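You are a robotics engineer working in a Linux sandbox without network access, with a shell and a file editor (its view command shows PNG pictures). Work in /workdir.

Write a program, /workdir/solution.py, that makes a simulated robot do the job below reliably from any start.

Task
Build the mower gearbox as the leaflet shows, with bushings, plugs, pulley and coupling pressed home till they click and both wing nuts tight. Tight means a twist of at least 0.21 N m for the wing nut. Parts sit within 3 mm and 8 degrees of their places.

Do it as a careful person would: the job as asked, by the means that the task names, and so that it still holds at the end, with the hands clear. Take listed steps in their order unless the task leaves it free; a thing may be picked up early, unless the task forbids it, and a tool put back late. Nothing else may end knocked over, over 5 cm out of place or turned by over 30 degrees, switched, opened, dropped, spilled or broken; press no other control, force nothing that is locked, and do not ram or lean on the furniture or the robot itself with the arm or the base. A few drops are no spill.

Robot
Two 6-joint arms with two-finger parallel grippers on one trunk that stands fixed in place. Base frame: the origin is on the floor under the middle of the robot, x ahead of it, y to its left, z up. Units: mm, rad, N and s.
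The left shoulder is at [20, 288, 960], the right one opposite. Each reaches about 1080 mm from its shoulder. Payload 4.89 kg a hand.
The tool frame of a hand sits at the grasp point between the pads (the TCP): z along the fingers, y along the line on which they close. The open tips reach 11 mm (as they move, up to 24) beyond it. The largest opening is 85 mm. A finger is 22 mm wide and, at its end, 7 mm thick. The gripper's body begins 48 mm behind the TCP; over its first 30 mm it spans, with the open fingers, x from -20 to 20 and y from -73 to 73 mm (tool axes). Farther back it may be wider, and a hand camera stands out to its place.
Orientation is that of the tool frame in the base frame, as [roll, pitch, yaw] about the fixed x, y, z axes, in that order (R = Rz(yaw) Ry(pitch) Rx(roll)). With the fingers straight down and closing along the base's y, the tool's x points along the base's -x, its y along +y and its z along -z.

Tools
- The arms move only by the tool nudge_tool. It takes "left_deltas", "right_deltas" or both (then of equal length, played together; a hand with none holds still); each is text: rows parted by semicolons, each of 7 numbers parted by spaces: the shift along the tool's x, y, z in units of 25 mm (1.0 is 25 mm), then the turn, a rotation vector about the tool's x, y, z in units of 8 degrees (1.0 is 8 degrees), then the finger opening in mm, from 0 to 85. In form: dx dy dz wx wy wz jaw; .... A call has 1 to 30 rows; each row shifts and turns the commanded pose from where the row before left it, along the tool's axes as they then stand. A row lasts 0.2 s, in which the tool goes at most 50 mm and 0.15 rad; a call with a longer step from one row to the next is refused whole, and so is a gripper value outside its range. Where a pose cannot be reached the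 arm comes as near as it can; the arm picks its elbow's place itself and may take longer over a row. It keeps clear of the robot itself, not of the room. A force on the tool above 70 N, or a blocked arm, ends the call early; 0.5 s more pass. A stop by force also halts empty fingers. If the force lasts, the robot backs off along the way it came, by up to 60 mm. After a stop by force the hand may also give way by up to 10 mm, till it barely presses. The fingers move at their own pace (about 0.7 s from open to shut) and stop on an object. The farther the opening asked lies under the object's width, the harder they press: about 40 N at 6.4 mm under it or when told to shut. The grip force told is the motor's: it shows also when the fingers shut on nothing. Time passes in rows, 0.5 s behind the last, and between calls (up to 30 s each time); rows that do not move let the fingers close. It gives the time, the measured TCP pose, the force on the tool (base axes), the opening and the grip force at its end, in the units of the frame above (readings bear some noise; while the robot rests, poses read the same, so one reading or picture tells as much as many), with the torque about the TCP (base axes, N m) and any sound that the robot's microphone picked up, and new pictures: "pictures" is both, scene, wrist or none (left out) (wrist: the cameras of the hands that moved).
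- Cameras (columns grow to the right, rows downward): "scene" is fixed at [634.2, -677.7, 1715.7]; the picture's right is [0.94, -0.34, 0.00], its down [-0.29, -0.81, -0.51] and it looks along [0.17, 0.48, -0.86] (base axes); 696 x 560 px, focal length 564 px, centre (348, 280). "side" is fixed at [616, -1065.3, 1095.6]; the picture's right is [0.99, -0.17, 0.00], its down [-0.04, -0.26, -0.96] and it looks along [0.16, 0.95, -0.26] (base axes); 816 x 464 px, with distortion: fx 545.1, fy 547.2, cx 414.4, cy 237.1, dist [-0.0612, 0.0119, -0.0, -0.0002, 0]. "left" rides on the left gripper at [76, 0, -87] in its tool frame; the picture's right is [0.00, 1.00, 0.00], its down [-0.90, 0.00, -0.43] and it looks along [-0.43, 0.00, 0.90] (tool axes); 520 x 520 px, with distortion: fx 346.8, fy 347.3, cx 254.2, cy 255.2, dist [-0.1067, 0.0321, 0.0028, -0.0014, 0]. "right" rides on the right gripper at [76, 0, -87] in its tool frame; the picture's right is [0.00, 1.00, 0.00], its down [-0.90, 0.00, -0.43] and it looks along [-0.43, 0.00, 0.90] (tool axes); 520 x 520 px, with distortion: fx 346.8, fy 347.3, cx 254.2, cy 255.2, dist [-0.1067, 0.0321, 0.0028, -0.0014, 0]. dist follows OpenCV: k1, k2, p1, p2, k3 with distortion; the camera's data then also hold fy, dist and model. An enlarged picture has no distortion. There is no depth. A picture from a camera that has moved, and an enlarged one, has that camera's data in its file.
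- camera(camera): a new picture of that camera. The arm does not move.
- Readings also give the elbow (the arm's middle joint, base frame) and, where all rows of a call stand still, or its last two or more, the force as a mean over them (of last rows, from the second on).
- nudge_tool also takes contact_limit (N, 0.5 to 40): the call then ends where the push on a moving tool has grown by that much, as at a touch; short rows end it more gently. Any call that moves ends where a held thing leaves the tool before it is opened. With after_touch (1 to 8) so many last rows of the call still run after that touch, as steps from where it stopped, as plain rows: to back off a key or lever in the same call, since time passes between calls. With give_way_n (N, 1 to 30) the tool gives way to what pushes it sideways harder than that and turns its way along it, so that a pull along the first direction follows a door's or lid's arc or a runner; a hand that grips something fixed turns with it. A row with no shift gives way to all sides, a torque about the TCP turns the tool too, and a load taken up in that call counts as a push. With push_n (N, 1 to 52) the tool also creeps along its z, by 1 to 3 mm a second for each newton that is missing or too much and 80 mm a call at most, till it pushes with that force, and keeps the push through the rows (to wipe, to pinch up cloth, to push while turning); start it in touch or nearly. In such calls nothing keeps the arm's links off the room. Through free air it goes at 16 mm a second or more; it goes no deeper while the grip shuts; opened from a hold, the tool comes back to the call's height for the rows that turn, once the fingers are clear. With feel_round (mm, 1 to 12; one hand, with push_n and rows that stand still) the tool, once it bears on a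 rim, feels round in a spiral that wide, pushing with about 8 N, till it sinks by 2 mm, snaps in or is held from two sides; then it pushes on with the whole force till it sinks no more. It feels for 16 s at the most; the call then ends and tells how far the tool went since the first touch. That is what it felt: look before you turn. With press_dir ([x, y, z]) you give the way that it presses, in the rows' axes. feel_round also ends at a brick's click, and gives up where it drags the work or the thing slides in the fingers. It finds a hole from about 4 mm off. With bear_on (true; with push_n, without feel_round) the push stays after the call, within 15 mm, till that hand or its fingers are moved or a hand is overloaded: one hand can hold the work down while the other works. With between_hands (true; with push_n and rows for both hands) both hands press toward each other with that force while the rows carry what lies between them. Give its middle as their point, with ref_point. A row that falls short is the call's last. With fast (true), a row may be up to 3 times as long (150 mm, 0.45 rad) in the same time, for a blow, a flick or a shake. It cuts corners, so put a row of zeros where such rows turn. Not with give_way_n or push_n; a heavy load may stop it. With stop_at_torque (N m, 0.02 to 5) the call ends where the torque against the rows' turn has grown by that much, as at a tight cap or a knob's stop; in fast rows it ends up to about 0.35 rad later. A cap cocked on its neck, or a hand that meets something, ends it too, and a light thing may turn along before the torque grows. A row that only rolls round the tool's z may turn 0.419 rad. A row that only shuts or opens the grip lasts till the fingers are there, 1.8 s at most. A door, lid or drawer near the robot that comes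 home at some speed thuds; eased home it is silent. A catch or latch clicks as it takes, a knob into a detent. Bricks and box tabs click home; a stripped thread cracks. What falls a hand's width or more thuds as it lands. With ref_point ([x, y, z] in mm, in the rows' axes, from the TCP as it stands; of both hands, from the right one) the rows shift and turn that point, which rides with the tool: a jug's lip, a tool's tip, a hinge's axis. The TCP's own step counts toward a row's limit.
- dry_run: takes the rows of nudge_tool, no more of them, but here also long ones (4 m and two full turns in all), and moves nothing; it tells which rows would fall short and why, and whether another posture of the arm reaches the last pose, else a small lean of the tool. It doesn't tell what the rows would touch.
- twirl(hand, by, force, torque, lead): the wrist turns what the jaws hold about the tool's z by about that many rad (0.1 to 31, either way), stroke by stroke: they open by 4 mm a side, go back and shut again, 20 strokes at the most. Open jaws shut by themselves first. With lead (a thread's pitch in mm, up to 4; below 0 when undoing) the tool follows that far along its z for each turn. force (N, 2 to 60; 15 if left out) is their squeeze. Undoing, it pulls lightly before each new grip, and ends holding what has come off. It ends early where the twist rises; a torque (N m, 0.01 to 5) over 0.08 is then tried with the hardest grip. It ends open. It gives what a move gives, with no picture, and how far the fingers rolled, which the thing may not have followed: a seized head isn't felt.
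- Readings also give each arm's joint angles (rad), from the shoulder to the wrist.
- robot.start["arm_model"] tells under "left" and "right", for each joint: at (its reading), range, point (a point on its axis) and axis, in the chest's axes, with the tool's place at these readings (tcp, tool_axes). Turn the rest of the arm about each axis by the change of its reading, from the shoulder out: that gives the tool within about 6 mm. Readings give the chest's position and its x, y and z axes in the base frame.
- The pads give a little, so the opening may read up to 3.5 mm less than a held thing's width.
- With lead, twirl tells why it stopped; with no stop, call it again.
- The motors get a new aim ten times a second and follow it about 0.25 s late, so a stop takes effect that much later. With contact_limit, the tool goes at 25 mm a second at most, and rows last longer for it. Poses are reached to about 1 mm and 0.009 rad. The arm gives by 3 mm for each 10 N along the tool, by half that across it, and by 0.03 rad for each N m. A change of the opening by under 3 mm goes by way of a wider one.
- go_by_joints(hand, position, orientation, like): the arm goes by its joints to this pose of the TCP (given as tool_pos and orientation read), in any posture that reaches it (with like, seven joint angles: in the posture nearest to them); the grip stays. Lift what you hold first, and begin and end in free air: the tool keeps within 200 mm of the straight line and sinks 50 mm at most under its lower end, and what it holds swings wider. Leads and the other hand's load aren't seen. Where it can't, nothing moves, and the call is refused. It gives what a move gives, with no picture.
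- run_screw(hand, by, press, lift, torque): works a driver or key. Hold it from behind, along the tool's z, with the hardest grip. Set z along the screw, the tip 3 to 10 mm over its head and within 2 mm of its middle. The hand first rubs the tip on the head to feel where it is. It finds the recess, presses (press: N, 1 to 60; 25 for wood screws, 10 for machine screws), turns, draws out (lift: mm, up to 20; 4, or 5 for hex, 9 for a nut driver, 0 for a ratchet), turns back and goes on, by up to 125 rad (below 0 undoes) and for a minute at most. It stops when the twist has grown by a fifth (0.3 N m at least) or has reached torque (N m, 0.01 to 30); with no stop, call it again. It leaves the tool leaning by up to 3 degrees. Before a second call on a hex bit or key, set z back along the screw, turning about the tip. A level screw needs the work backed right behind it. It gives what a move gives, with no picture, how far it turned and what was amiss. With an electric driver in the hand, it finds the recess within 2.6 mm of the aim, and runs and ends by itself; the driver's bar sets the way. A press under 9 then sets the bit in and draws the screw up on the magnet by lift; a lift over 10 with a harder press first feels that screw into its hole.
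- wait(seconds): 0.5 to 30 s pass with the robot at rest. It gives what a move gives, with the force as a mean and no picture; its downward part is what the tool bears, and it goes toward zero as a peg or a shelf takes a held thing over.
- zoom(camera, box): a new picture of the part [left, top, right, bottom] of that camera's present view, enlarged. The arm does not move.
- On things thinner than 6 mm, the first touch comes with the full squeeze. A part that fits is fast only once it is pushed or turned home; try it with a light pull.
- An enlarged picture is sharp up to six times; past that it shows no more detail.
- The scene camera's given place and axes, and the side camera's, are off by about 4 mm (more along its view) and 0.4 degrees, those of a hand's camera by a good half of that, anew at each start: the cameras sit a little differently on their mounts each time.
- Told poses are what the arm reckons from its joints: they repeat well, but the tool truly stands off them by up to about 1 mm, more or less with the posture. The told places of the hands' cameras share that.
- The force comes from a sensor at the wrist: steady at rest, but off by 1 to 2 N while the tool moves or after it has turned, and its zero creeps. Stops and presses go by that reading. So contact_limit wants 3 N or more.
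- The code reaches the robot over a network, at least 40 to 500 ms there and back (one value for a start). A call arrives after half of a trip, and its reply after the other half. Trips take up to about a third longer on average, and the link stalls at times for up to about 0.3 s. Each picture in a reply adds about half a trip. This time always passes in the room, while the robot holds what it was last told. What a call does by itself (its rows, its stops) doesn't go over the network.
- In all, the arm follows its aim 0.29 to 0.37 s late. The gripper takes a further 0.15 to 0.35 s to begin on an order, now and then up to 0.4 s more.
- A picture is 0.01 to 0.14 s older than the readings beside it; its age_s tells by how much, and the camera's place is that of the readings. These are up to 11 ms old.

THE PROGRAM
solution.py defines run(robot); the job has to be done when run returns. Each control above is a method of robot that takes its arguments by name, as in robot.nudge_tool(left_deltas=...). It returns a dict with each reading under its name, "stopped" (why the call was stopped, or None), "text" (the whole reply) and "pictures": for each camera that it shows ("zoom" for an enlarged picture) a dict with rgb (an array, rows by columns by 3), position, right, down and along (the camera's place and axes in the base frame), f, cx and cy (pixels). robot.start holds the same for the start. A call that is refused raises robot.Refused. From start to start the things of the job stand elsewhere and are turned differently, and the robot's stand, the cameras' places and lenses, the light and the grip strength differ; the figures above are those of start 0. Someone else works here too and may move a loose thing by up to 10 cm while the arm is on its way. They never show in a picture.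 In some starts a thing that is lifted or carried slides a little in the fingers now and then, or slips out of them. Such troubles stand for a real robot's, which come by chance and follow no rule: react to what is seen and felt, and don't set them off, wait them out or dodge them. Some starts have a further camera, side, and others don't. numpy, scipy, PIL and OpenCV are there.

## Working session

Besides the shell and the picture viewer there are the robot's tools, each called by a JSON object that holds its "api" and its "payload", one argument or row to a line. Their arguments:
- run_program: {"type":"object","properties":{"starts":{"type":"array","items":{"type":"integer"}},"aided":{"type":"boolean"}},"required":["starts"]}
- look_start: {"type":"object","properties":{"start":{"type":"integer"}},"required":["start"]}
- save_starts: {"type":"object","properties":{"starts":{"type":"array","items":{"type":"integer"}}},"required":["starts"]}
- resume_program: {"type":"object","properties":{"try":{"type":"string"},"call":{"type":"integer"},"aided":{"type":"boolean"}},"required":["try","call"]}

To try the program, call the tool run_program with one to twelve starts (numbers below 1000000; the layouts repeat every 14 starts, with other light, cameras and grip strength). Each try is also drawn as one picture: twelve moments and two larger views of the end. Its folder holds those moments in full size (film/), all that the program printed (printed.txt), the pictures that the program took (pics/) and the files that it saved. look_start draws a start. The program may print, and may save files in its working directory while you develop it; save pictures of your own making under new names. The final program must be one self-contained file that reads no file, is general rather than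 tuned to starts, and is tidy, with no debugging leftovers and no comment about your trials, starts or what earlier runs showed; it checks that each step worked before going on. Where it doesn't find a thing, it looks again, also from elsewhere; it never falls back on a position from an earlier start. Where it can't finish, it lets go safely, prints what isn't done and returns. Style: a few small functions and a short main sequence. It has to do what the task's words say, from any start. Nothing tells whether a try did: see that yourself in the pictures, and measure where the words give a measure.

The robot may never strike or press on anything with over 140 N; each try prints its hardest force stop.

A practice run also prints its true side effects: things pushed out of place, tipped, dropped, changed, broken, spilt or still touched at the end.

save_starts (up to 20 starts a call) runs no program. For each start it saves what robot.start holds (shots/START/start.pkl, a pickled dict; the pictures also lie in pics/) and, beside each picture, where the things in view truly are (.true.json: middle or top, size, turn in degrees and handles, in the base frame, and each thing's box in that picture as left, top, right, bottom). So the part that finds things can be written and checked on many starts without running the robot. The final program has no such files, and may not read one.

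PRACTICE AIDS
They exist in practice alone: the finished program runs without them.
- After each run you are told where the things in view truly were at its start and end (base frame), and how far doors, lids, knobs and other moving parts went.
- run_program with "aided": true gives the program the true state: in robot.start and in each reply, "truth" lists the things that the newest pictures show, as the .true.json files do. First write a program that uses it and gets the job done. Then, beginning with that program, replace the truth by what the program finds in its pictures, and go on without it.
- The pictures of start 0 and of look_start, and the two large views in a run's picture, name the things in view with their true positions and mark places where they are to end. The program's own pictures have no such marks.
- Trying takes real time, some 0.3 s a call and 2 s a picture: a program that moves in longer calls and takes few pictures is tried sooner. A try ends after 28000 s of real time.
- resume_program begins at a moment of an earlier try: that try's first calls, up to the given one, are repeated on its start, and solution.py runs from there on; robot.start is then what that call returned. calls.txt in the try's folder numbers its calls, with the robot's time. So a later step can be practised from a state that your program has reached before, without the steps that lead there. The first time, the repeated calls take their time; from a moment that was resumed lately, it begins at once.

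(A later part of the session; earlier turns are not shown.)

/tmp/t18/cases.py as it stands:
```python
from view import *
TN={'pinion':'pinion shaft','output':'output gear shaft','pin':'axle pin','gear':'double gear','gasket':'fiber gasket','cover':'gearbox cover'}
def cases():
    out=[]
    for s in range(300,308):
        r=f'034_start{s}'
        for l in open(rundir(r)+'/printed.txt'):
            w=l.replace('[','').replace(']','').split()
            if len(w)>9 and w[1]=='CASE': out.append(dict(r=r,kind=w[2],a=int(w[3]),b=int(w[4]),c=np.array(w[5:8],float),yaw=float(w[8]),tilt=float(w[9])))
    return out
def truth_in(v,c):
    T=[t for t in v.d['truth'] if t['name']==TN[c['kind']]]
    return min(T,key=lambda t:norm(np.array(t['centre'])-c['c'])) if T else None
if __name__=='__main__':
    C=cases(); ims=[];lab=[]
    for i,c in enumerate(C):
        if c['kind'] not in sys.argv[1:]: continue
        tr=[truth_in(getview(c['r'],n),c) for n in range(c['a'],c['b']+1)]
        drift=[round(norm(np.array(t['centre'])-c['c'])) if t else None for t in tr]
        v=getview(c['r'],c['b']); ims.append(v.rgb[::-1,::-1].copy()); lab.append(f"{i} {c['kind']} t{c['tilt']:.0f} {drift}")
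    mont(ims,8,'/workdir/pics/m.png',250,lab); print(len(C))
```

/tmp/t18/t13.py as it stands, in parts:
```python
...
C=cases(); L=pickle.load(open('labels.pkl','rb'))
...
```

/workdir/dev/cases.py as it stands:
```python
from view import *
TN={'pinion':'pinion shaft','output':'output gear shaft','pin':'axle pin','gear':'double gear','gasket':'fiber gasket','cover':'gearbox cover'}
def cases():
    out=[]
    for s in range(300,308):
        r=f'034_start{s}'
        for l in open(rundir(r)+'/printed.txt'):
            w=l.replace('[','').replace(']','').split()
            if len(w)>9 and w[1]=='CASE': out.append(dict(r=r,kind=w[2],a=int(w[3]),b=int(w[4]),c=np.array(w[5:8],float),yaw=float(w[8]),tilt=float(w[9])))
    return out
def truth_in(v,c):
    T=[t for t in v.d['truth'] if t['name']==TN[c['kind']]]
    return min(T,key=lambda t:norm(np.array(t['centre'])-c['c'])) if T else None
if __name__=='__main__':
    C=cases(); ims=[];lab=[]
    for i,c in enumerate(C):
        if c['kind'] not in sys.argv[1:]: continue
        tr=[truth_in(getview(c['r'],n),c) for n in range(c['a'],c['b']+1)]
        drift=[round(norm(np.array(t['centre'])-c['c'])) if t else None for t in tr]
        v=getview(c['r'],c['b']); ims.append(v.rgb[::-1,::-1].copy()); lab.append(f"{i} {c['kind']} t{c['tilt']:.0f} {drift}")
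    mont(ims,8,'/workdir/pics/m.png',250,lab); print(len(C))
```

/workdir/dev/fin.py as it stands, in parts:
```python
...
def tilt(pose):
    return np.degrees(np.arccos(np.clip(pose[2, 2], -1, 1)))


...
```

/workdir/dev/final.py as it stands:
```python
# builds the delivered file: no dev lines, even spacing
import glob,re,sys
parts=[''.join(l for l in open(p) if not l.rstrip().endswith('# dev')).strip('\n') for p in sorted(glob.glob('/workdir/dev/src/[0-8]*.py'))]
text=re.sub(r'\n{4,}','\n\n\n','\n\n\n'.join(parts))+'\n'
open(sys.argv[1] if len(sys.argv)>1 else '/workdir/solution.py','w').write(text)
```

```bash
cd /workdir/dev; grep -E "^[0-9]+ " o1.txt | sort -n | cut -c1-100 | awk '{printf "%s | ", $0} NR%2==0{print ""}'; python3 - <<'EOF'
from t13 import *
done={int(l.split()[0]) for l in open('o1.txt') if l[0].isdigit()}
print([(i,C[i]['kind'],round(tilt(L[i]))) for i in range(len(C)) if L[i] is not None and i not in done])
EOF
sed -n '367p;771p;1259p;1345p' fin.py
```

```text
0 pin t90 [ 890. -125.  754.] -0>-0! w10 t90/45>-45 w10 d-1 1s | 1 gear t7 [838. -34. 787.] 5>-2 w35 d0 0s | 
2 output t38 [ 812. -100.  796.] 25>-13 w10 d-1 0s | 4 pin t90 [ 825. -196.  745.] 45>-45! w10 d-1 0s | 
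5 gear t0 [ 819. -140.  790.] -0>0 w35 d0 0s | 6 gasket t25 [836.  27. 775.] -0>25 w10 d4 0s | 
7 cover t0 [770. 240. 764.] 5>5 w22 d-1 0s | 8 gear t0 [828. -31. 784.] -0>-0 w35 d0 0s | 
9 pin t30 [841. -74. 786.] -10>20 w10 d-1 0s | 10 output t62 [ 798. -287.  764.] 35>-27 w10 d-1 0s | 
12 pin t0 [ 902. -235.  773.] -0>-0 w10 d-1 0s | 13 gear t0 [ 702. -129.  751.] -0>-0 w34 d0 0s | 
14 cover t17 [785. 116. 785.] 0>10 w23 d-1 0s | 15 gasket t19 [874.  60. 770.] -5>10 w11 d4 0s | 
17 gear t0 [828. -36. 784.] -0>0 w35 d0 0s | 18 pin t31 [830. -60. 786.] -10>21 w10 d-1 0s | 
19 output t93 [ 890. -255.  768.] -5>26 w55 t62/35>-27 w10 d-1 0s | 20 pinion t86 [814. -43. 800.] -35>51 w10 d-1 0s | 
21 pin t30 [ 820. -115.  786.] 20>-10 w10 d-1 0s | 22 cover t26 [845.  30. 800.] 26>7 w24 d-1 0s | 
23 gasket t13 [838. -22. 828.] 10>-3 w10 d4 0s | 25 pin t92 [839. -85. 779.] -40>48! w10 d-1 0s | 
26 output t61 [ 803. -300.  764.] -25>36 w10 d-1 0s | 27 pin t91 [ 991. -235.  746.] 10>10 w66 t91/45>-46 w10 d-1 1s | 
28 gear t0 [ 802. -203.  751.] -0>-0 w35 d0 0s | 30 gasket t0 [895. 120. 753.] -0>-0 w10 d3 0s | 
31 cover t30 [793.  76. 785.] 12>7 w23 d-1 0s | 33 pin t30 [822. -64. 786.] -5>25 w10 d-1 0s | 
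34 gear t0 [828. -34. 784.] -0>-0 w34 d0 0s | 35 pinion t95 [997. -75. 756.] 25>25 w10 t95/45>-50 w10 d4 0s | 
36 pin t90 [ 913. -157.  745.] -0>-0 w66 t90/45>-45 w10 d-1 1s | 37 output t62 [ 816. -302.  764.] 35>-27 w10 d-1 0s | 
38 cover t5 [813. 122. 771.] -0>-4 w22 d-1 0s | 39 gasket t27 [826. -12. 800.] 20>-7 w13 d1 0s | 
40 pin t90 [839. -51. 779.] 45>-45 w10 d-1 0s | 41 pin t0 [ 877. -268.  773.] -0>-0 w10 d-1 0s | 
42 output t0 [ 827. -109.  797.] -0>-0 w10 d-1 0s | 43 gear t62 [820. -67. 803.] -10>52! w55 d0 0s | 
44 gear t180 [828.  -7. 784.] 60>-60! w55 t60/40>-20 w55 d0 1s | 45 pinion t142 [826.  58. 779.] 25>-13 w33 t104/45>-59 w10 d4 0s | 
46 gasket t13 [836. -32. 823.] 10>-0 w10 d3 0s | 47 cover t31 [836. -21. 831.] 44>49 w24 d-1 0s | 
48 pin t31 [821. -64. 786.] -0>31 w10 d-1 0s | 49 gear t0 [ 820. -141.  789.] -0>-0 w35 d0 0s | 
50 gear t0 [ 805. -230.  751.] -0>-0 w34 d0 0s | 51 pinion t104 [674.   3. 754.] 45>-59 w10 d-1 0s | 
52 output t95 [1026. -128.  768.] -40>55 w54 d-1 0s | 53 pin t90 [836. -64. 778.] -40>50 w10 d-1 0s | 
54 gasket t22 [823.  60. 769.] 5>-17 w10 d4 0s | 56 gear t0 [ 824. -193.  790.] -0>-0 w34 d0 0s | 
57 pin t91 [1000. -227.  745.] 10>10 w66 t91/45>-46 w10 d-1 1s | 58 pin t90 [ 854. -145.  779.] 15>15! w66 t90/45>-45 w10 d-1 2s | 
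59 pinion t103 [ 966. -101.  754.] 10>10 w10 t103/45>-58 w10 d-1 0s | 60 output t62 [1001. -332.  764.] 10>10 w54 t62/35>-27 w10 d-1 0s | 
61 gear t0 [ 827. -193.  811.] -0>-0 w34 d0 0s | 62 cover t6 [789.  40. 775.] -0>6 w22 d-1 0s | 
63 gasket t24 [874. -76. 771.] -5>19 w10 d4 0s | [(55, 'cover', 179)]
        return bool(self.neighbours([other], 150)) and other.hides(self.points()[spread(len(self.shape.hull), 20)], eye).mean() > 0.6
            for yaw in np.linspace(0, 360, max(1, round(360 * np.sin(np.radians(tip)) / apart)), endpoint=False) for roll in turns]
        guesses = [climb(strays, guess, 1.2, guess.neighbours(known, 0)) for guess in unlike(guesses, 5) if same_spot(guess, best)]
        grips = [(at[:3, 3] + UP * max(low, TABLE + 0.2 - at[2, 3]), heading(at[:3, 0]) + half, cost) for at, cost in places for half in (0, 180)]
```

```bash
cd /workdir/dev && ls src && python3 final.py && wc -l /workdir/solution.py && awk 'length>130 {print FILENAME": "FNR": "length}' /workdir/solution.py && grep -n "harness\|inject\|open(" /workdir/solution.py | head
```

```text
00_head.py
10_shapes.py
20_vision.py
25_fallen.py
30_arm.py
40_bench.py
50_plan.py
60_work.py
90_dev.py
1941 /workdir/solution.py
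/workdir/solution.py: 367: 133
/workdir/solution.py: 771: 131
/workdir/solution.py: 1259: 131
/workdir/solution.py: 1345: 146
```

```bash
cd /workdir/dev && sed -n 1,620p /workdir/solution.py
```

```text
"""Builds the mower gearbox as its leaflet shows.

Every thing on the bench has a solid model. The hand cameras find and measure the things by
matching the models' edges and colours. A planner picks a grip that reaches both the part and
its seat; parts that lie too far off or have toppled are set down nearer, or upright, first.
Lengths are in mm, angles in degrees, and poses are 4 x 4 matrices in the base frame.
"""
import contextlib
import functools
import itertools
import math
import re
from collections import Counter, namedtuple

import cv2
import numpy as np
from numpy.linalg import inv, norm
from scipy.ndimage import maximum_filter1d, minimum_filter
from scipy.spatial import cKDTree
from scipy.spatial.transform import Rotation

cv2.setNumThreads(1)

TABLE = 740.0
UP = np.array([0.0, 0.0, 1.0])


class Trouble(Exception):
    """The job cannot be finished."""


class Mishap(Trouble):
    """Something went wrong that is worth another try."""


class Lost(Mishap):
    """The part has left the fingers."""

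    def __init__(self, part):
        super().__init__(f"the {part.kind} has left the fingers")
        self.part = part


# ---------------------------------------------------------------- poses

def shift(x=0.0, y=0.0, z=0.0):
    pose = np.eye(4)
    pose[:3, 3] = x, y, z
    return pose


def turn(x=0.0, y=0.0, z=0.0):
    """The pose turned by this rotation vector."""
    angle = math.hypot(x, y, z)
    scale = math.sin(math.radians(angle / 2)) / max(angle, 1e-12)
    w, x, y, z = math.cos(math.radians(angle / 2)), scale * x, scale * y, scale * z
    return np.array([[1 - 2 * (y * y + z * z), 2 * (x * y - z * w), 2 * (x * z + y * w), 0],
                     [2 * (x * y + z * w), 1 - 2 * (x * x + z * z), 2 * (y * z - x * w), 0],
                     [2 * (x * z - y * w), 2 * (y * z + x * w), 1 - 2 * (x * x + y * y), 0],
                     [0, 0, 0, 1]], float)


def turn_between(a, b):
    """The rotation vector that takes pose a's axes to pose b's."""
    return Rotation.from_matrix(b[:3, :3] @ a[:3, :3].T).as_rotvec(degrees=True)


def is_near(a, b, distance, angle):
    """Whether the two poses lie within this level distance and this angle of each other."""
    return norm((a - b)[:2, 3]) < distance and norm(turn_between(a, b)) < angle


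def carried(pose, points):
    return points @ pose[:3, :3].T + pose[:3, 3]


def heading(vector):
    return np.degrees(np.arctan2(vector[1], vector[0]))


def tilt(pose):
    return np.degrees(np.arccos(np.clip(pose[2, 2], -1, 1)))


def wrapped(angle, period=360.0):
    return (angle + period / 2) % period - period / 2


def unit(vectors):
    return vectors / np.maximum(norm(vectors, axis=-1, keepdims=True), 1e-9)


# ---------------------------------------------------------------- shapes

def ring(radius, stretch=0.0):
    """A circle, or two half circles whose middles lie at +-stretch along x."""
    a = np.radians(np.arange(3.75, 360, 7.5))
    return np.c_[radius * np.cos(a) + stretch * np.sign(np.cos(a)), radius * np.sin(a)]


def box(x, y):
    return np.array([[x, y], [-x, y], [-x, -y], [x, -y]], float)


def cog(teeth, flank, phase=0.0):
    """A wheel with a tooth at the phase; the flank lists (radius, half width) from the root out."""
    tooth = [(r, -w, 0) for r, w in flank] + [(r, w, 0) for r, w in flank[::-1]]
    return np.vstack([carried(turn(z=phase + 360 * k / teeth), np.array(tooth, float))[:, :2]
                      for k in range(teeth)])


def along(outline, spacing):
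    """Evenly spaced points on a closed outline, and its direction at each."""
    closed = np.vstack([outline, outline[:1]])
    sides = np.diff(closed, axis=0)
    run = np.r_[0, np.cumsum(norm(sides, axis=1))]
    count = max(16, int(run[-1] / spacing))
    at = (np.arange(count) + 0.37) * run[-1] / count
    side = np.searchsorted(run, at) - 1
    return closed[side] + unit(sides)[side] * (at - run[side])[:, None], unit(sides)[side]


class Solid:
    """A prism or frustum over a star-shaped outline; without paint it is a cavity."""

    def __init__(self, paint, outline, low, high, taper=1.0, at=np.eye(4)):
        self.paint, self.outline, self.low, self.high = paint, outline, low, high
        self.taper, self.at, self.back = taper, at, inv(at)
        rim = along(outline, np.abs(outline).max() / 200)[0]
        self.radii = np.interp(np.linspace(-np.pi, np.pi, 1441), np.arctan2(rim[:, 1], rim[:, 0]),
                               norm(rim, axis=1), period=2 * np.pi)
        self.extent = self.radii.max() * max(taper, 1) + 0.2
        self.foot = self.level(outline, low)
        self.rise = self.level(outline, high) - self.foot
        self.normals = np.cross(np.roll(self.foot, -1, 0) - self.foot, self.rise)

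    def level(self, flat, z):
        """Points of the outline's plane as they lie at height z."""
        return carried(self.at, np.c_[flat * self.scale(z), np.full(len(flat), z)])

    def scale(self, z):
        return 1 + (self.taper - 1) * (z - self.low) / (self.high - self.low)

    def holds(self, points):
        """The indices of the points that lie inside."""
        z = points @ self.back[2, :3] + self.back[2, 3]
        near = np.flatnonzero((z > self.low) & (z <= self.high))
        x, y, z = carried(self.back, points[near]).T
        r = np.hypot(x, y)
        keep = r < self.extent
        rim = self.radii[((np.arctan2(y[keep], x[keep]) + np.pi) * (720 / np.pi) + 0.5).astype(int)]
        return near[keep][r[keep] < rim * self.scale(z[keep]) + (-0.06 if self.paint else 0.06)]


def lathe(paint, *profile, at=np.eye(4)):
    """The solids of a turned piece with this rising profile of (radius, height)."""
    return [Solid(paint, ring(r0), z0, z1, r1 / r0, at)
            for (r0, z0), (r1, z1) in zip(profile, profile[1:]) if z1 > z0]


class Shape:
    """Solids laid together in order, with points on their edges and their skin."""

    def __init__(self, solids, spacing, symmetry=0, two_way=False):
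        self.solids, self.spacing, self.symmetry, self.two_way = solids, spacing, symmetry, two_way
        self.edges, self.tangents = self.find_edges()
        self.skin, self.paints = self.find_skin()
        self.hull = np.vstack([self.edges, self.skin])
        self.bounds = np.stack([self.hull.min(0), self.hull.max(0)])
        self.height = self.bounds[1, 2]
        self.radius = norm(self.hull[:, :2], axis=1).max()
        self.size = norm(self.hull - UP * self.height / 2, axis=1).max()

    def filled(self, points):
        flat = points.reshape(-1, 3)
        inside = np.zeros(len(flat), bool)
        for solid in self.solids:
            inside[solid.holds(flat)] = solid.paint is not None
        return inside.reshape(points.shape[:-1])

    def creased(self, points, tangents):
        """Which points lie on an edge of the whole shape, not buried and not on a flat."""
        across = unit(np.cross(tangents, [0.267, 0.535, 0.802]))
        a = np.radians(np.arange(0, 360, 15))[:, None, None]
        count = self.filled(points + 0.45 * (np.cos(a) * across + np.sin(a) * np.cross(tangents, across))).sum(0)
        return (count > 1) & (count < 23) & (np.abs(count - 11.5) > 1.5)

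    def find_edges(self):
        points, tangents = [], []
        levels = {z for solid in self.solids for z in (solid.low, solid.high)}
        for solid in self.solids:
            flat, way = along(solid.outline, self.spacing)
            for z in sorted(z for z in levels if solid.low <= z <= solid.high):
                points.append(solid.level(flat, z))
                tangents.append(way @ solid.at[:3, :2].T)
        points, tangents = np.vstack(points), np.vstack(tangents)
        keep = np.flatnonzero(self.creased(points, tangents))
        keep = np.delete(keep, cKDTree(points[keep]).query_pairs(0.3 * self.spacing, output_type="ndarray")[:, 1])
        return points[keep], tangents[keep]

    def find_skin(self):
        points, paints = [], []
        step = 2 * self.spacing
        for solid in (s for s in self.solids if s.paint):
            rings = max(1, int(solid.radii.min() / step))
            found = [solid.level(along(solid.outline * (k + 0.6) / rings, step)[0], z)
                     for k in range(rings) for z in (solid.low, solid.high)]
            rings = max(1, int((solid.high - solid.low) / step))
            found += [solid.level(along(solid.outline, step)[0], solid.low + (solid.high - solid.low) * (k + 0.5) / rings)
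                      for k in range(rings)]
            points += found
            paints += [solid.paint] * sum(map(len, found))
        points = np.vstack(points)
        count = self.filled(points + 0.3 * np.vstack([np.eye(3), -np.eye(3)])[:, None]).sum(0)
        keep = (count > 0) & (count < 6)
        return points[keep], np.array(paints)[keep]

    def stances(self):
        """The poses in which it can rest on a flat at height zero, the upright one first."""
        cells = np.stack(np.meshgrid(*np.linspace(*self.bounds, 25).T), -1)
        centre = cells[self.filled(cells)].mean(0)
        rolls = np.arange(0, 180, 3) if self.symmetry == 180 else [0]
        turns = np.array([[turn(y=tip) @ turn(z=roll) for roll in rolls] for tip in range(1, 101 if self.two_way else 181)])
        heights = (turns[..., 2, :3] @ (centre - self.edges).T).max(-1)
        rests = (heights <= minimum_filter(heights, (25, 9), mode=("nearest", "wrap")))
        rests[:15], rests[179:, 1:] = False, False
        return [np.eye(4)] + [shift(z=-carried(pose, self.hull)[:, 2].min()) @ pose for pose in turns[rests]]

    def contours(self, eye):
        """Points and directions of the lines where the sides turn away from the eye."""
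        points, tangents = [np.zeros((0, 3))], [np.zeros((0, 3))]
        for solid in self.solids:
            count = int((solid.high - solid.low) / self.spacing)
            if count and solid.paint:
                facing = (solid.normals * (eye - solid.foot)).sum(1) > 0
                turns = facing != np.roll(facing, 1)
                parts = (np.arange(count)[:, None, None] + 0.5) / count
                points.append((solid.foot[turns] + parts * solid.rise[turns]).reshape(-1, 3))
                tangents.append(np.tile(unit(solid.rise[turns]), (count, 1)))
        return np.vstack(points), np.vstack(tangents)

    def hides(self, points, eye):
        """Which points the shape covers as seen from the eye."""
        ways = unit(eye - points)
        crossings = (self.bounds[:, None] - points) / (ways + 1e-9)
        enter, leave = np.maximum(crossings.min(0).max(1), 0), crossings.max(0).min(1)
        hidden = np.zeros(len(points), bool)
        for steps in (np.array([0.6, 1.1, 1.8, 3.0]), np.arange(4.5, 120, 2.0)):
            depth = enter + steps[:, None]
            step, ray = np.nonzero((depth < leave) & ~hidden)
            hidden[ray[self.filled(points[ray] + depth[step, ray, None] * ways[ray])]] = True
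        return hidden


PITCH, STUD = 40.5, 40.2
SMALL_FLANK = ((11.9, 1.5), (14.4, 1.75), (15.8, 1.4), (17.4, 0.65))
BIG_FLANK = ((21.9, 1.6), (24.4, 1.8), (25.8, 1.45), (27.35, 0.8))
WING = np.array([(6.5, 2), (14, 7.5), (16, 14), (13, 19), (8.5, 18), (5.5, 9.5)]) - (10.5, 11)
HOLES = [shift(PITCH * (k - 1.5)) for k in range(4)]
STUDS = [shift(0, STUD * side) for side in (-1, 1)]
RACK_HOLES = [shift(x) for x in (-91, -15.5, 46, 90)]


def rod(length):
    return lathe("steel", (3.5, 0), (5, 1.5), (5, length - 1.5), (3.5, length))


def bore(radius, low, high, at=np.eye(4)):
    return [Solid(None, ring(radius), low, high, at=at)]


def at_each(places, make):
    return [solid for place in places for solid in make(place)]


def make_shapes():
    small, big, long = cog(12, SMALL_FLANK), cog(20, BIG_FLANK, 9), 1.5 * PITCH
    corners = [shift(x, y) for x, y in box(115, 58)]
    slope = shift(z=2) @ turn(y=-59.5)
    panels = [slope @ shift(50.5 + 87 * row, 101.3 * (column - 1.5)) for row in range(3) for column in range(4)]
    return {
        "bushing": Shape(lathe("copper", (8.2, 0), (8.9, 0.7), (8.9, 18), (11.2, 18), (12, 18.8), (12, 20.2), (11.2, 21))
                         + lathe(None, (5.15, -1), (5.15, 20), (6.1, 21.01)), 1.2),
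        "plug": Shape(lathe("red", (5.4, 0), (5.4, 6), (8, 6), (8, 13.1), (6.5, 14.6)), 1.0),
        "spacer": Shape(lathe("blue", (8.4, 0), (8.95, 0.6), (8.95, 10.4), (8.4, 11))
                        + lathe(None, (5.3, -1), (5.3, 10.4), (5.9, 11.01)), 1.0, two_way=True),
        "pulley": Shape(lathe("black", (25, 0), (25, 2.5), (17, 7), (17, 11), (25, 15.5), (25, 18),
                              (11, 18), (11, 25.5), (9.5, 27)) + bore(5.1, -1, 20), 2.0),
        "coupling": Shape(lathe("yellow", (13, 0), (13, 22)) + bore(5.1, -1, 20)
                          + [Solid("yellow", cog(6, ((6.4, 3.2), (9.0, 1.5), (10.0, 0.5))), 22, 31)], 1.3, 60),
        "nut": Shape(lathe("brass", (7, 0), (7, 9)) + bore(3.3, -1, 10)
                     + [Solid("brass", WING, -2.2, 2.2, at=turn(z=z) @ shift(10.5, 0, 11) @ turn(x=90))
                        for z in (0, 180)], 1.0, 180),
        "pin": Shape(rod(66), 1.5, two_way=True),
        "gear": Shape([Solid("cream", big, 0, 10), Solid("cream", small, 10, 21)] + bore(5.3, -1, 22), 1.7, 90),
        "pinion": Shape(rod(83) + [Solid("grey", small, 21, 31)], 1.7, 30),
        "output": Shape(rod(83) + lathe("steel", (9, 21), (9, 42)) + [Solid("black", big, 42, 52)], 1.7, 18),
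        "gasket": Shape([Solid("green", ring(41.2, long), 0, 1.5), Solid(None, ring(31.5, long), -1, 2)]
                        + at_each(STUDS, lambda at: lathe("green", (9, 0), (9, 1.5), at=at) + bore(3.5, -1, 2, at)),
                        2.5, 180, two_way=True),
        "cover": Shape([Solid("grey", ring(41.2, long), 0, 3), Solid("grey", ring(35.1, long), 3, 34),
                        Solid("grey", ring(11, PITCH / 2), 34, 48)]
                       + at_each(STUDS, lambda at: lathe("grey", (9, 0), (9, 34), at=at) + bore(3.3, -1, 35, at))
                       + [Solid(None, ring(31.5, long), -1, 31)]
                       + at_each(HOLES, lambda at: bore(5.4, -1, 49, at)), 3.0, 180),
        "base": Shape([Solid("slate", box(125, 68), 0, 8), Solid("grey", ring(41.2, long), 8, 40),
                       Solid(None, ring(31.5, long), 34, 41), Solid("yellow", box(7.5, 26), 8, 8.4, at=shift(-114)),
                       Solid("paper", box(42.3, 6), 8, 8.4, at=shift(0, -58.5))]
                      + at_each(STUDS, lambda at: lathe("grey", (9, 8), (9, 40), (3, 40), (3, 91), at=at))
                      + at_each(HOLES, lambda at: bore(9.1, 16, 35, at))
                      + at_each(corners, lambda at: lathe("steel", (5, 8), (5, 11), at=at)), 3.0, 360),
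        "rack": Shape([Solid("wood", box(110.5, 32), 0, 18)]
                      + at_each(RACK_HOLES, lambda at: bore(5.3, 6, 19, at)), 3.0, 360),
        "stand": Shape([Solid("wood", box(55, 8.5), 0, 10)]
                       + [Solid("wood", box(7, 53.5), 0, 14, at=shift(x)) for x in (-61.5, 61.5)], 3.0, 180),
< truncated lines 317-318 >
... + at_each(panels, lambda at: [Solid("paper", box(43.1, 50.2), 0, 1, at=at)])
                         + [Solid("slate", box(24.3, 44.8), 1, 2, at=slope @ shift(44.3, -153.3))], 6.0, 360),
    }


SHAPES = make_shapes()


class Thing:
    """Something on the bench: its kind, its pose and how well it matched the picture."""

    sure = False  # whether it has been measured from several sides

    def __init__(self, kind, pose, score=1.0):
        self.kind, self.pose, self.score = kind, pose, score
        self.shape = SHAPES[kind]

    @property
    def middle(self):
        return carried(self.pose, UP * self.shape.height / 2)

    @property
    def period(self):
        """The turn about the vertical after which it looks the same."""
        return self.shape.symmetry if abs(self.pose[2, 2]) > 0.995 else 360

    @property
    def span(self):
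        """How far it reaches from the vertical through its middle."""
        return norm((self.points() - self.middle)[:, :2], axis=1).max()

    def points(self):
        return carried(self.pose, self.shape.hull)

    def moved(self, move=(0, 0, 0), spin=(0, 0, 0), score=None):
        """The thing moved, and turned about its middle."""
        pose = shift(*(self.middle + move)) @ turn(*spin) @ shift(*-self.middle) @ self.pose
        return Thing(self.kind, pose, self.score if score is None else score)

    def hides(self, points, eye):
        back = inv(self.pose)
        return self.shape.hides(carried(back, points), carried(back, eye))

    def neighbours(self, things, gap=60.0):
        return [other for other in things if other is not self
                and norm((other.middle - self.middle)[:2]) < self.shape.size + other.shape.size + gap]

    def behind(self, other, eye):
        """Whether the other thing covers most of this one."""
        return bool(self.neighbours([other], 150)) and other.hides(self.points()[spread(len(self.shape.hull), 20)], eye).mean() > 0.6


# ---------------------------------------------------------------- pictures

def slopes(image):
    return np.array([cv2.Sobel(image, -1, dx, 1 - dx, scale=0.125) for dx in (1, 0)])


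def doubled(normals):
    """Directions at twice their angle, so that opposite ones are the same."""
    x, y = normals.T
    return np.c_[x * x - y * y, 2 * x * y]


class View:
    """A pinhole picture with its camera's pose, its edges and its colours."""

    def __init__(self, picture, pose, white=None):
        self.rgb, self.f = picture["rgb"], picture["f"]
        self.lens = np.array([[self.f, 0, picture["cx"]], [0, self.f, picture["cy"]], [0, 0, 1]])
        self.place(pose)
        self.soft = cv2.GaussianBlur(np.sqrt(self.rgb.astype(np.float32) / 255), (0, 0), 0.8)
        self.free = np.zeros(self.rgb.shape[:2], np.float32)
        self.free[3:-3, 3:-3] = 1
        self.burnt = cv2.erode(np.float32(self.rgb.min(2) > 243), np.ones((3, 3)))
        self.white = self.table_colour() if white is None else white
        self.maps = {}

    def place(self, pose):
        self.pose, self.eye, self.matrix = pose, pose[:3, 3], self.lens @ inv(pose)[:3]

    def table_colour(self):
        pixels = self.rgb[::4, ::4].reshape(-1, 3).astype(np.float32)
        light = pixels.min(1)
        return np.median(pixels[light >= np.percentile(light, 50)], axis=0) * (1 + 0.7 * self.burnt.mean())

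    def telling(self):
        """Where the picture can tell something: it is neither blotted out nor burnt out by the light."""
        return self.free * (1 - 0.85 * self.burnt)

    def project(self, points, moves=None):
        """The points' pixels; with moves, a row of pixels for each point."""
        seen = np.moveaxis(points @ self.matrix[:, :3].T + self.matrix[:, 3], -1, 0)
        if moves is not None:
            seen = np.float32(seen)[:, :, None] + np.float32(self.matrix[:, :3] @ moves.T)[:, None]
        depth = np.maximum(seen[2], 1)
        return np.stack([seen[0] / depth, seen[1] / depth], -1)

    def grain(self, point):
        """The mm that a pixel spans at this point."""
        return (point - self.eye) @ self.pose[:3, 2] / self.f

    def normals(self, points, tangents):
        way = unit(self.project(points + 0.05 * tangents) - self.project(points))
        return np.c_[way[:, 1], -way[:, 0]]

    def blot(self, points):
        """Marks the picture as of no use where these points' hull shows."""
        cv2.fillConvexPoly(self.free, cv2.convexHull(np.clip(self.project(points), -9e3, 9e3).astype(np.int32)), 0)

    def read(self, image, pixels):
        pixels = np.asarray(pixels, np.float32)
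        flat = pixels.reshape(len(pixels), -1, 2)
        return cv2.remap(image, flat, None, cv2.INTER_LINEAR).reshape(pixels.shape[:-1] + image.shape[2:])

    def edge_map(self, blur):
        """The edges' directions as doubled angles, so that clutter and flats both average to nothing."""
        if blur not in self.maps:
            gx, gy = slopes(cv2.GaussianBlur(self.soft, (0, 0), blur / 2))
            xx, xy, yy = (cv2.GaussianBlur((a * b).sum(2), (0, 0), blur / 2) for a, b in ((gx, gx), (gx, gy), (gy, gy)))
            total = xx + yy
            total = 0.75 * total + 0.25 * cv2.dilate(total, np.ones((2 * blur + 3,) * 2)) + (FAINT / np.sqrt(blur)) ** 2
            self.maps[blur] = np.dstack([xx - yy, 2 * xy]) * (self.free / total)[..., None]
        return self.maps[blur]

    def paint_map(self, paint):
        """From 0 to 1, how much each pixel looks like this paint."""
        if "hsv" not in self.maps:
            self.maps["hsv"] = cv2.cvtColor(self.soft ** 2 * np.float32(255 / self.white), cv2.COLOR_RGB2HSV)
        if paint not in self.maps:
            hue, strength, light = cv2.split(self.maps["hsv"])
            hues, strengths, lights = PAINTS[paint]
            match = np.interp(strength, strengths, (0, 1, 1, 0)) * np.interp(light, lights, (0, 1, 1, 0))
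            if hues:
                off = wrapped(hue - np.mean(hues)) * np.where(self.rgb.max(2) > 243, 0.5, 1)  # too much light shifts hues
                match *= np.interp(off + np.mean(hues), hues, (0, 1, 1, 0))
            self.maps[paint] = match.astype(np.float32) * self.telling
        return self.maps[paint]

    def paint_share(self, points, paints, moves=np.zeros((1, 3))):
        """For each move, the share of the points that show their paint."""
        pixels = self.project(points, moves)
        return sum(self.read(self.paint_map(p), pixels[paints == p]).sum(0) for p in set(paints)) / len(points)

    def outline(self, thing, others=(), most=2000):
        """The points and directions, in its own frame, of the thing's edges that face the camera."""
        shape, eye = thing.shape, carried(inv(thing.pose), self.eye)
        points, tangents = (np.vstack(pair) for pair in zip((shape.edges, shape.tangents), shape.contours(eye)))
        keep = np.flatnonzero(np.abs((tangents * unit(eye - points)).sum(1)) < 0.95)
        keep = keep[spread(len(keep), most)]
        points, tangents = points[keep], tangents[keep]
        keep = ~shape.hides(points, eye)
        for other in others:
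            keep[keep] = ~other.hides(carried(thing.pose, points[keep]), self.eye)
        return points[keep], tangents[keep]

    def edges_of(self, thing, others, most):
        """The outline's points in the base frame, and their normals in the picture."""
        points, tangents = self.outline(thing, others, most)
        points = carried(thing.pose, points)
        return points, self.normals(points, tangents @ thing.pose[:3, :3].T)

    def patches(self, thing, others=(), most=200):
        """A few visible points of the thing's skin, and their paints."""
        some = np.flatnonzero(thing.shape.paints != "paper")
        some = some[spread(len(some), most)]
        points, paints = carried(thing.pose, thing.shape.skin[some]), thing.shape.paints[some]
        keep = np.ones(len(points), bool)
        for other in (thing, *others):
            keep[keep] = ~other.hides(points[keep], self.eye)
        return points[keep], paints[keep]

    def painted(self, thing, others=()):
        """The share of what shows of the thing that has its paint."""
        points, paints = self.patches(thing, others)
        if not len(points):
            return 0.0
        return self.paint_share(points, paints)[0] / max(self.read(self.telling, self.project(points)).mean(), 0.1)


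FAINT = 0.012
ANY = (-1, 0, 9, 10)
PAINTS = {  # where hue, strength and lightness (against the table) begin, are full, and end
    "red": ((-30, -15, 10, 18), (0.25, 0.5, 9, 10), ANY),
    "copper": ((5, 15, 35, 48), (0.15, 0.4, 9, 10), ANY),
    "wood": ((10, 20, 36, 45), (0.15, 0.3, 9, 10), ANY),
    "brass": ((28, 38, 60, 75), (0.1, 0.3, 9, 10), ANY),
    "yellow": ((30, 40, 58, 70), (0.3, 0.55, 9, 10), ANY),
    "green": ((90, 120, 170, 190), (0.1, 0.3, 9, 10), ANY),
    "blue": ((185, 200, 230, 250), (0.2, 0.45, 9, 10), ANY),
    "black": (None, ANY, (-1, 0, 0.45, 0.7)),
    "slate": (None, (-1, 0, 0.35, 0.5), (-1, 0, 0.65, 0.85)),
    "grey": (None, (-1, 0, 0.2, 0.35), (0.15, 0.3, 9, 10)),
    "steel": (None, (-1, 0, 0.5, 0.8), (0.05, 0.2, 9, 10)),
    "cream": (None, (-1, 0, 0.25, 0.4), (0.25, 0.5, 9, 10)),
}


def spread(count, most):
    """The indices of at most so many out of count, drawn evenly."""
    return np.unique((np.arange(most) * 0.618034 % 1 * count).astype(int)) if count > most else np.arange(count)


def rarity(normals):
    """Weights for edge points such that a few that run their own way count as much as many that run alike."""
    bins = np.round(np.arctan2(normals[:, 1], normals[:, 0]) * 4 / np.pi).astype(int) % 4
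    weights = 1 / (np.bincount(bins)[bins] + 0.08 * len(bins))
    return weights / weights.sum()


def scan(view, thing, moves, step, others=()):
    """Scores the thing at each of these moves, which lie a step apart. A few points weed out most of them."""
    points, normals = view.edges_of(thing, others, 220)
    patches, paints = view.patches(thing, others, 60)
    if len(points) < 12 or not len(patches):
        return np.zeros(len(moves))
    ways, shares = np.float32(doubled(normals)), np.cumsum(rarity(normals))
    edges = view.edge_map(int(np.clip(np.round(0.8 * step / view.grain(thing.middle)), 1, 6)))

    def rate(moves, few):
        some, spots = np.searchsorted(shares, (np.arange(2 * few) + 0.5) / (2 * few)), spread(len(patches), few)
        pixels = view.project(points[some], moves)
        shown = np.maximum(view.read(view.telling, pixels[::3]).mean(0), 0.7)
        edge = (view.read(edges, pixels) @ ways[some, :, None]).mean(0)[:, 0]
        return blend(edge / shown, view.paint_share(patches[spots], paints[spots], moves) / shown)

    score = np.zeros(len(moves))
    likely = np.argsort(-rate(moves, 10))[:len(moves) // 30 + 200] if len(moves) > 500 else slice(None)
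    score[likely] = rate(moves[likely], 80)
    return score


def blend(edge, paint):
    return edge * (0.35 + 0.65 * np.minimum(paint / 0.8, 1))


def grid(reach, step, axes=np.eye(3)[:2]):
    """Moves along two axes, as rows and columns."""
    a, b = (np.arange(-n, n + 1) * step for n in np.ceil(np.broadcast_to(reach, 2) / step))
    return a[:, None, None] * axes[0] + b[:, None] * axes[1]


def peaks(score, apart, least):
    """The grid places of the score's local maxima, best first."""
    tops = np.argwhere((score >= cv2.dilate(score, np.ones((2 * apart + 1,) * 2))) & (score > least))
    return sorted(map(tuple, tops), key=lambda top: -score[top])


def edge_pulls(view, pose, outline, reach):
    """For the outline's points: where they are, how far off (mm) the nearest edge lies in the picture,
    along which way, and how much that edge counts."""
    points = carried(pose, outline[0])
    pixels = view.project(points)
    normals = view.normals(points, outline[1] @ pose[:3, :3].T)
    grain = view.grain(points)
    span = max(reach / np.median(grain), 1.5)
    offsets = np.linspace(-1, 1, 25) * (span + 1)
    line = pixels[:, None] + offsets[:, None] * normals[:, None]
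    ways = np.stack([normals, normals[:, ::-1] * (1, -1)])[:, :, None]
    across, beside = (((view.read(view.soft, line + 0.7 * way) - view.read(view.soft, line - 0.7 * way)) ** 2).sum(2)
                      for way in ways)
    slope = np.sqrt(across)
    before, top, after = slope[:, :-2], slope[:, 1:-1], slope[:, 2:]
    at = offsets[1:-1] + (before - after) / np.minimum(before - 2 * top + after, -1e-9) / 2 * (offsets[1] - offsets[0])
    clear = (np.maximum(across - 2 * beside, 0) / (across + beside + (1.4 * FAINT) ** 2))[:, 1:-1]
    weight = (top >= before) & (top > after) & (view.read(view.free, line)[:, 1:-1] > 0.99)
    weight = weight * clear * np.exp(-2 * np.minimum(np.abs(at) / span, 3) ** 2)
    best = (np.arange(len(points)), (weight * top ** 0.3).argmax(1))
    pull = normals @ view.matrix[:2, :3] - (normals * pixels).sum(1)[:, None] * view.matrix[2, :3]
    return points, np.where(weight[best] > 0, at[best], 0) * grain, pull / view.f, weight[best]


def twist_rows(points, pulls, about):
    """How the pulled distances change with a move (mm) and a spin (degrees) about a point."""
    return np.c_[pulls, np.radians(np.cross(points - about, pulls))]


STANDING = np.diag([5, 5, 0.15, 0.02, 0.02, 10])


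def fit(views, thing, slack=STANDING, reach=2.0, others=()):
    """Lays the thing's edges on the pictures'. The columns of slack are the moves and spins about its middle
    that it may well be off by. Returns the thing so placed, with its score in the two views that show it best."""
    outlines = {view: view.outline(thing, others, 1200) for view in views}
    outlines = {view: outline for view, outline in outlines.items() if len(outline[0]) >= 12}
    if not outlines:
        return Thing(thing.kind, thing.pose, 0.0)
    about, pose, amounts = thing.middle, thing.pose, np.zeros(slack.shape[1])
    grain = views[0].grain(about)
    for span in np.geomspace(reach, min(reach, 0.3 + 1.2 * abs(grain)), 7):
        edges = [edge_pulls(view, pose, outline, span) for view, outline in outlines.items()]
        points, off, pulls, weight = map(np.concatenate, zip(*edges))
        weight = weight / (0.35 + grain) ** 2
        rows = twist_rows(points, pulls, about) @ slack
        amounts += np.linalg.solve(rows.T * weight @ rows + np.eye(len(amounts)), rows.T * weight @ off - amounts)
        pose = thing.moved(*np.split(slack @ amounts, 2)).pose
    found, scores = Thing(thing.kind, pose), [0.0] * (len(views) - len(outlines))
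    rows = twist_rows(points, pulls, found.middle)
    found.firmness = rows.T * weight @ rows
    for (view, outline), (points, _, _, weight) in zip(outlines.items(), edges):
        shares = rarity(view.normals(points, outline[1] @ pose[:3, :3].T))
        shown = max(view.read(view.telling, view.project(points)) @ shares, 0.25 if thing.shape.size > 50 else 0.5)
```

```bash
cd /workdir/dev && for n in 367 771 1259 1345; do sed -n "$((n-3)),$((n+2))p" /workdir/solution.py; echo ------; done; cat ed.py
```

```text
    def behind(self, other, eye):
        """Whether the other thing covers most of this one."""
        return bool(self.neighbours([other], 150)) and other.hides(self.points()[spread(len(self.shape.hull), 20)], eye).mean() > 0.6


------
    top = 90 if shape.two_way else 180
    turns = np.arange(0, 180, 1.2 * apart) if shape.symmetry == 180 else [0]
    return [turn(z=yaw) @ turn(y=tip) @ turn(z=roll - yaw) for tip in np.linspace(0, top, round(top / apart) + 1)
            for yaw in np.linspace(0, 360, max(1, round(360 * np.sin(np.radians(tip)) / apart)), endpoint=False) for roll in turns]


------
    best = best_match(strays, guesses, known) if guesses else None
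    if best and best.score > 0.24:
        strays = look_round(bench, kind, best.middle, 190 + shape.size, 25 + shape.size) or strays
        guesses = [climb(strays, guess, 1.2, guess.neighbours(known, 0)) for guess in unlike(guesses, 5) if same_spot(guess, best)]
        best = polish(strays, best_match(strays, guesses + [best], known), known)
        take_stock(bench, [best])
------
    point = thing.middle + np.sign(axis[2]) * axis * (depth - thing.shape.height / 2)
    if thing.kind == "gasket":
        places = [(thing.pose @ at, cost) for at, cost in GASKET_GRIPS]
        grips = [(at[:3, 3] + UP * max(low, TABLE + 0.2 - at[2, 3]), heading(at[:3, 0]) + half, cost) for at, cost in places for half in (0, 180)]
    elif thing.shape.symmetry == 180:
        yaws = (0, 90, 180, 270) if thing.kind == "nut" else (0, 180)
------
def sub(p,a,b,n=1):
    s=open(p).read(); assert s.count(a)>=1,(p,a); open(p,'w').write(s.replace(a,b) if n==0 else s.replace(a,b,n))
def between(p,a,b,new):
    s=open(p).read(); i=s.index(a); j=s.index(b,i) if b else len(s); open(p,'w').write(s[:i]+new+s[j:])
H='src/00_head.py'; V='src/20_vision.py'; F='src/25_fallen.py'; A='src/30_arm.py'; B='src/40_bench.py'; P='src/50_plan.py'; W='src/60_work.py'; S='src/10_shapes.py'; D='src/90_dev.py'
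```

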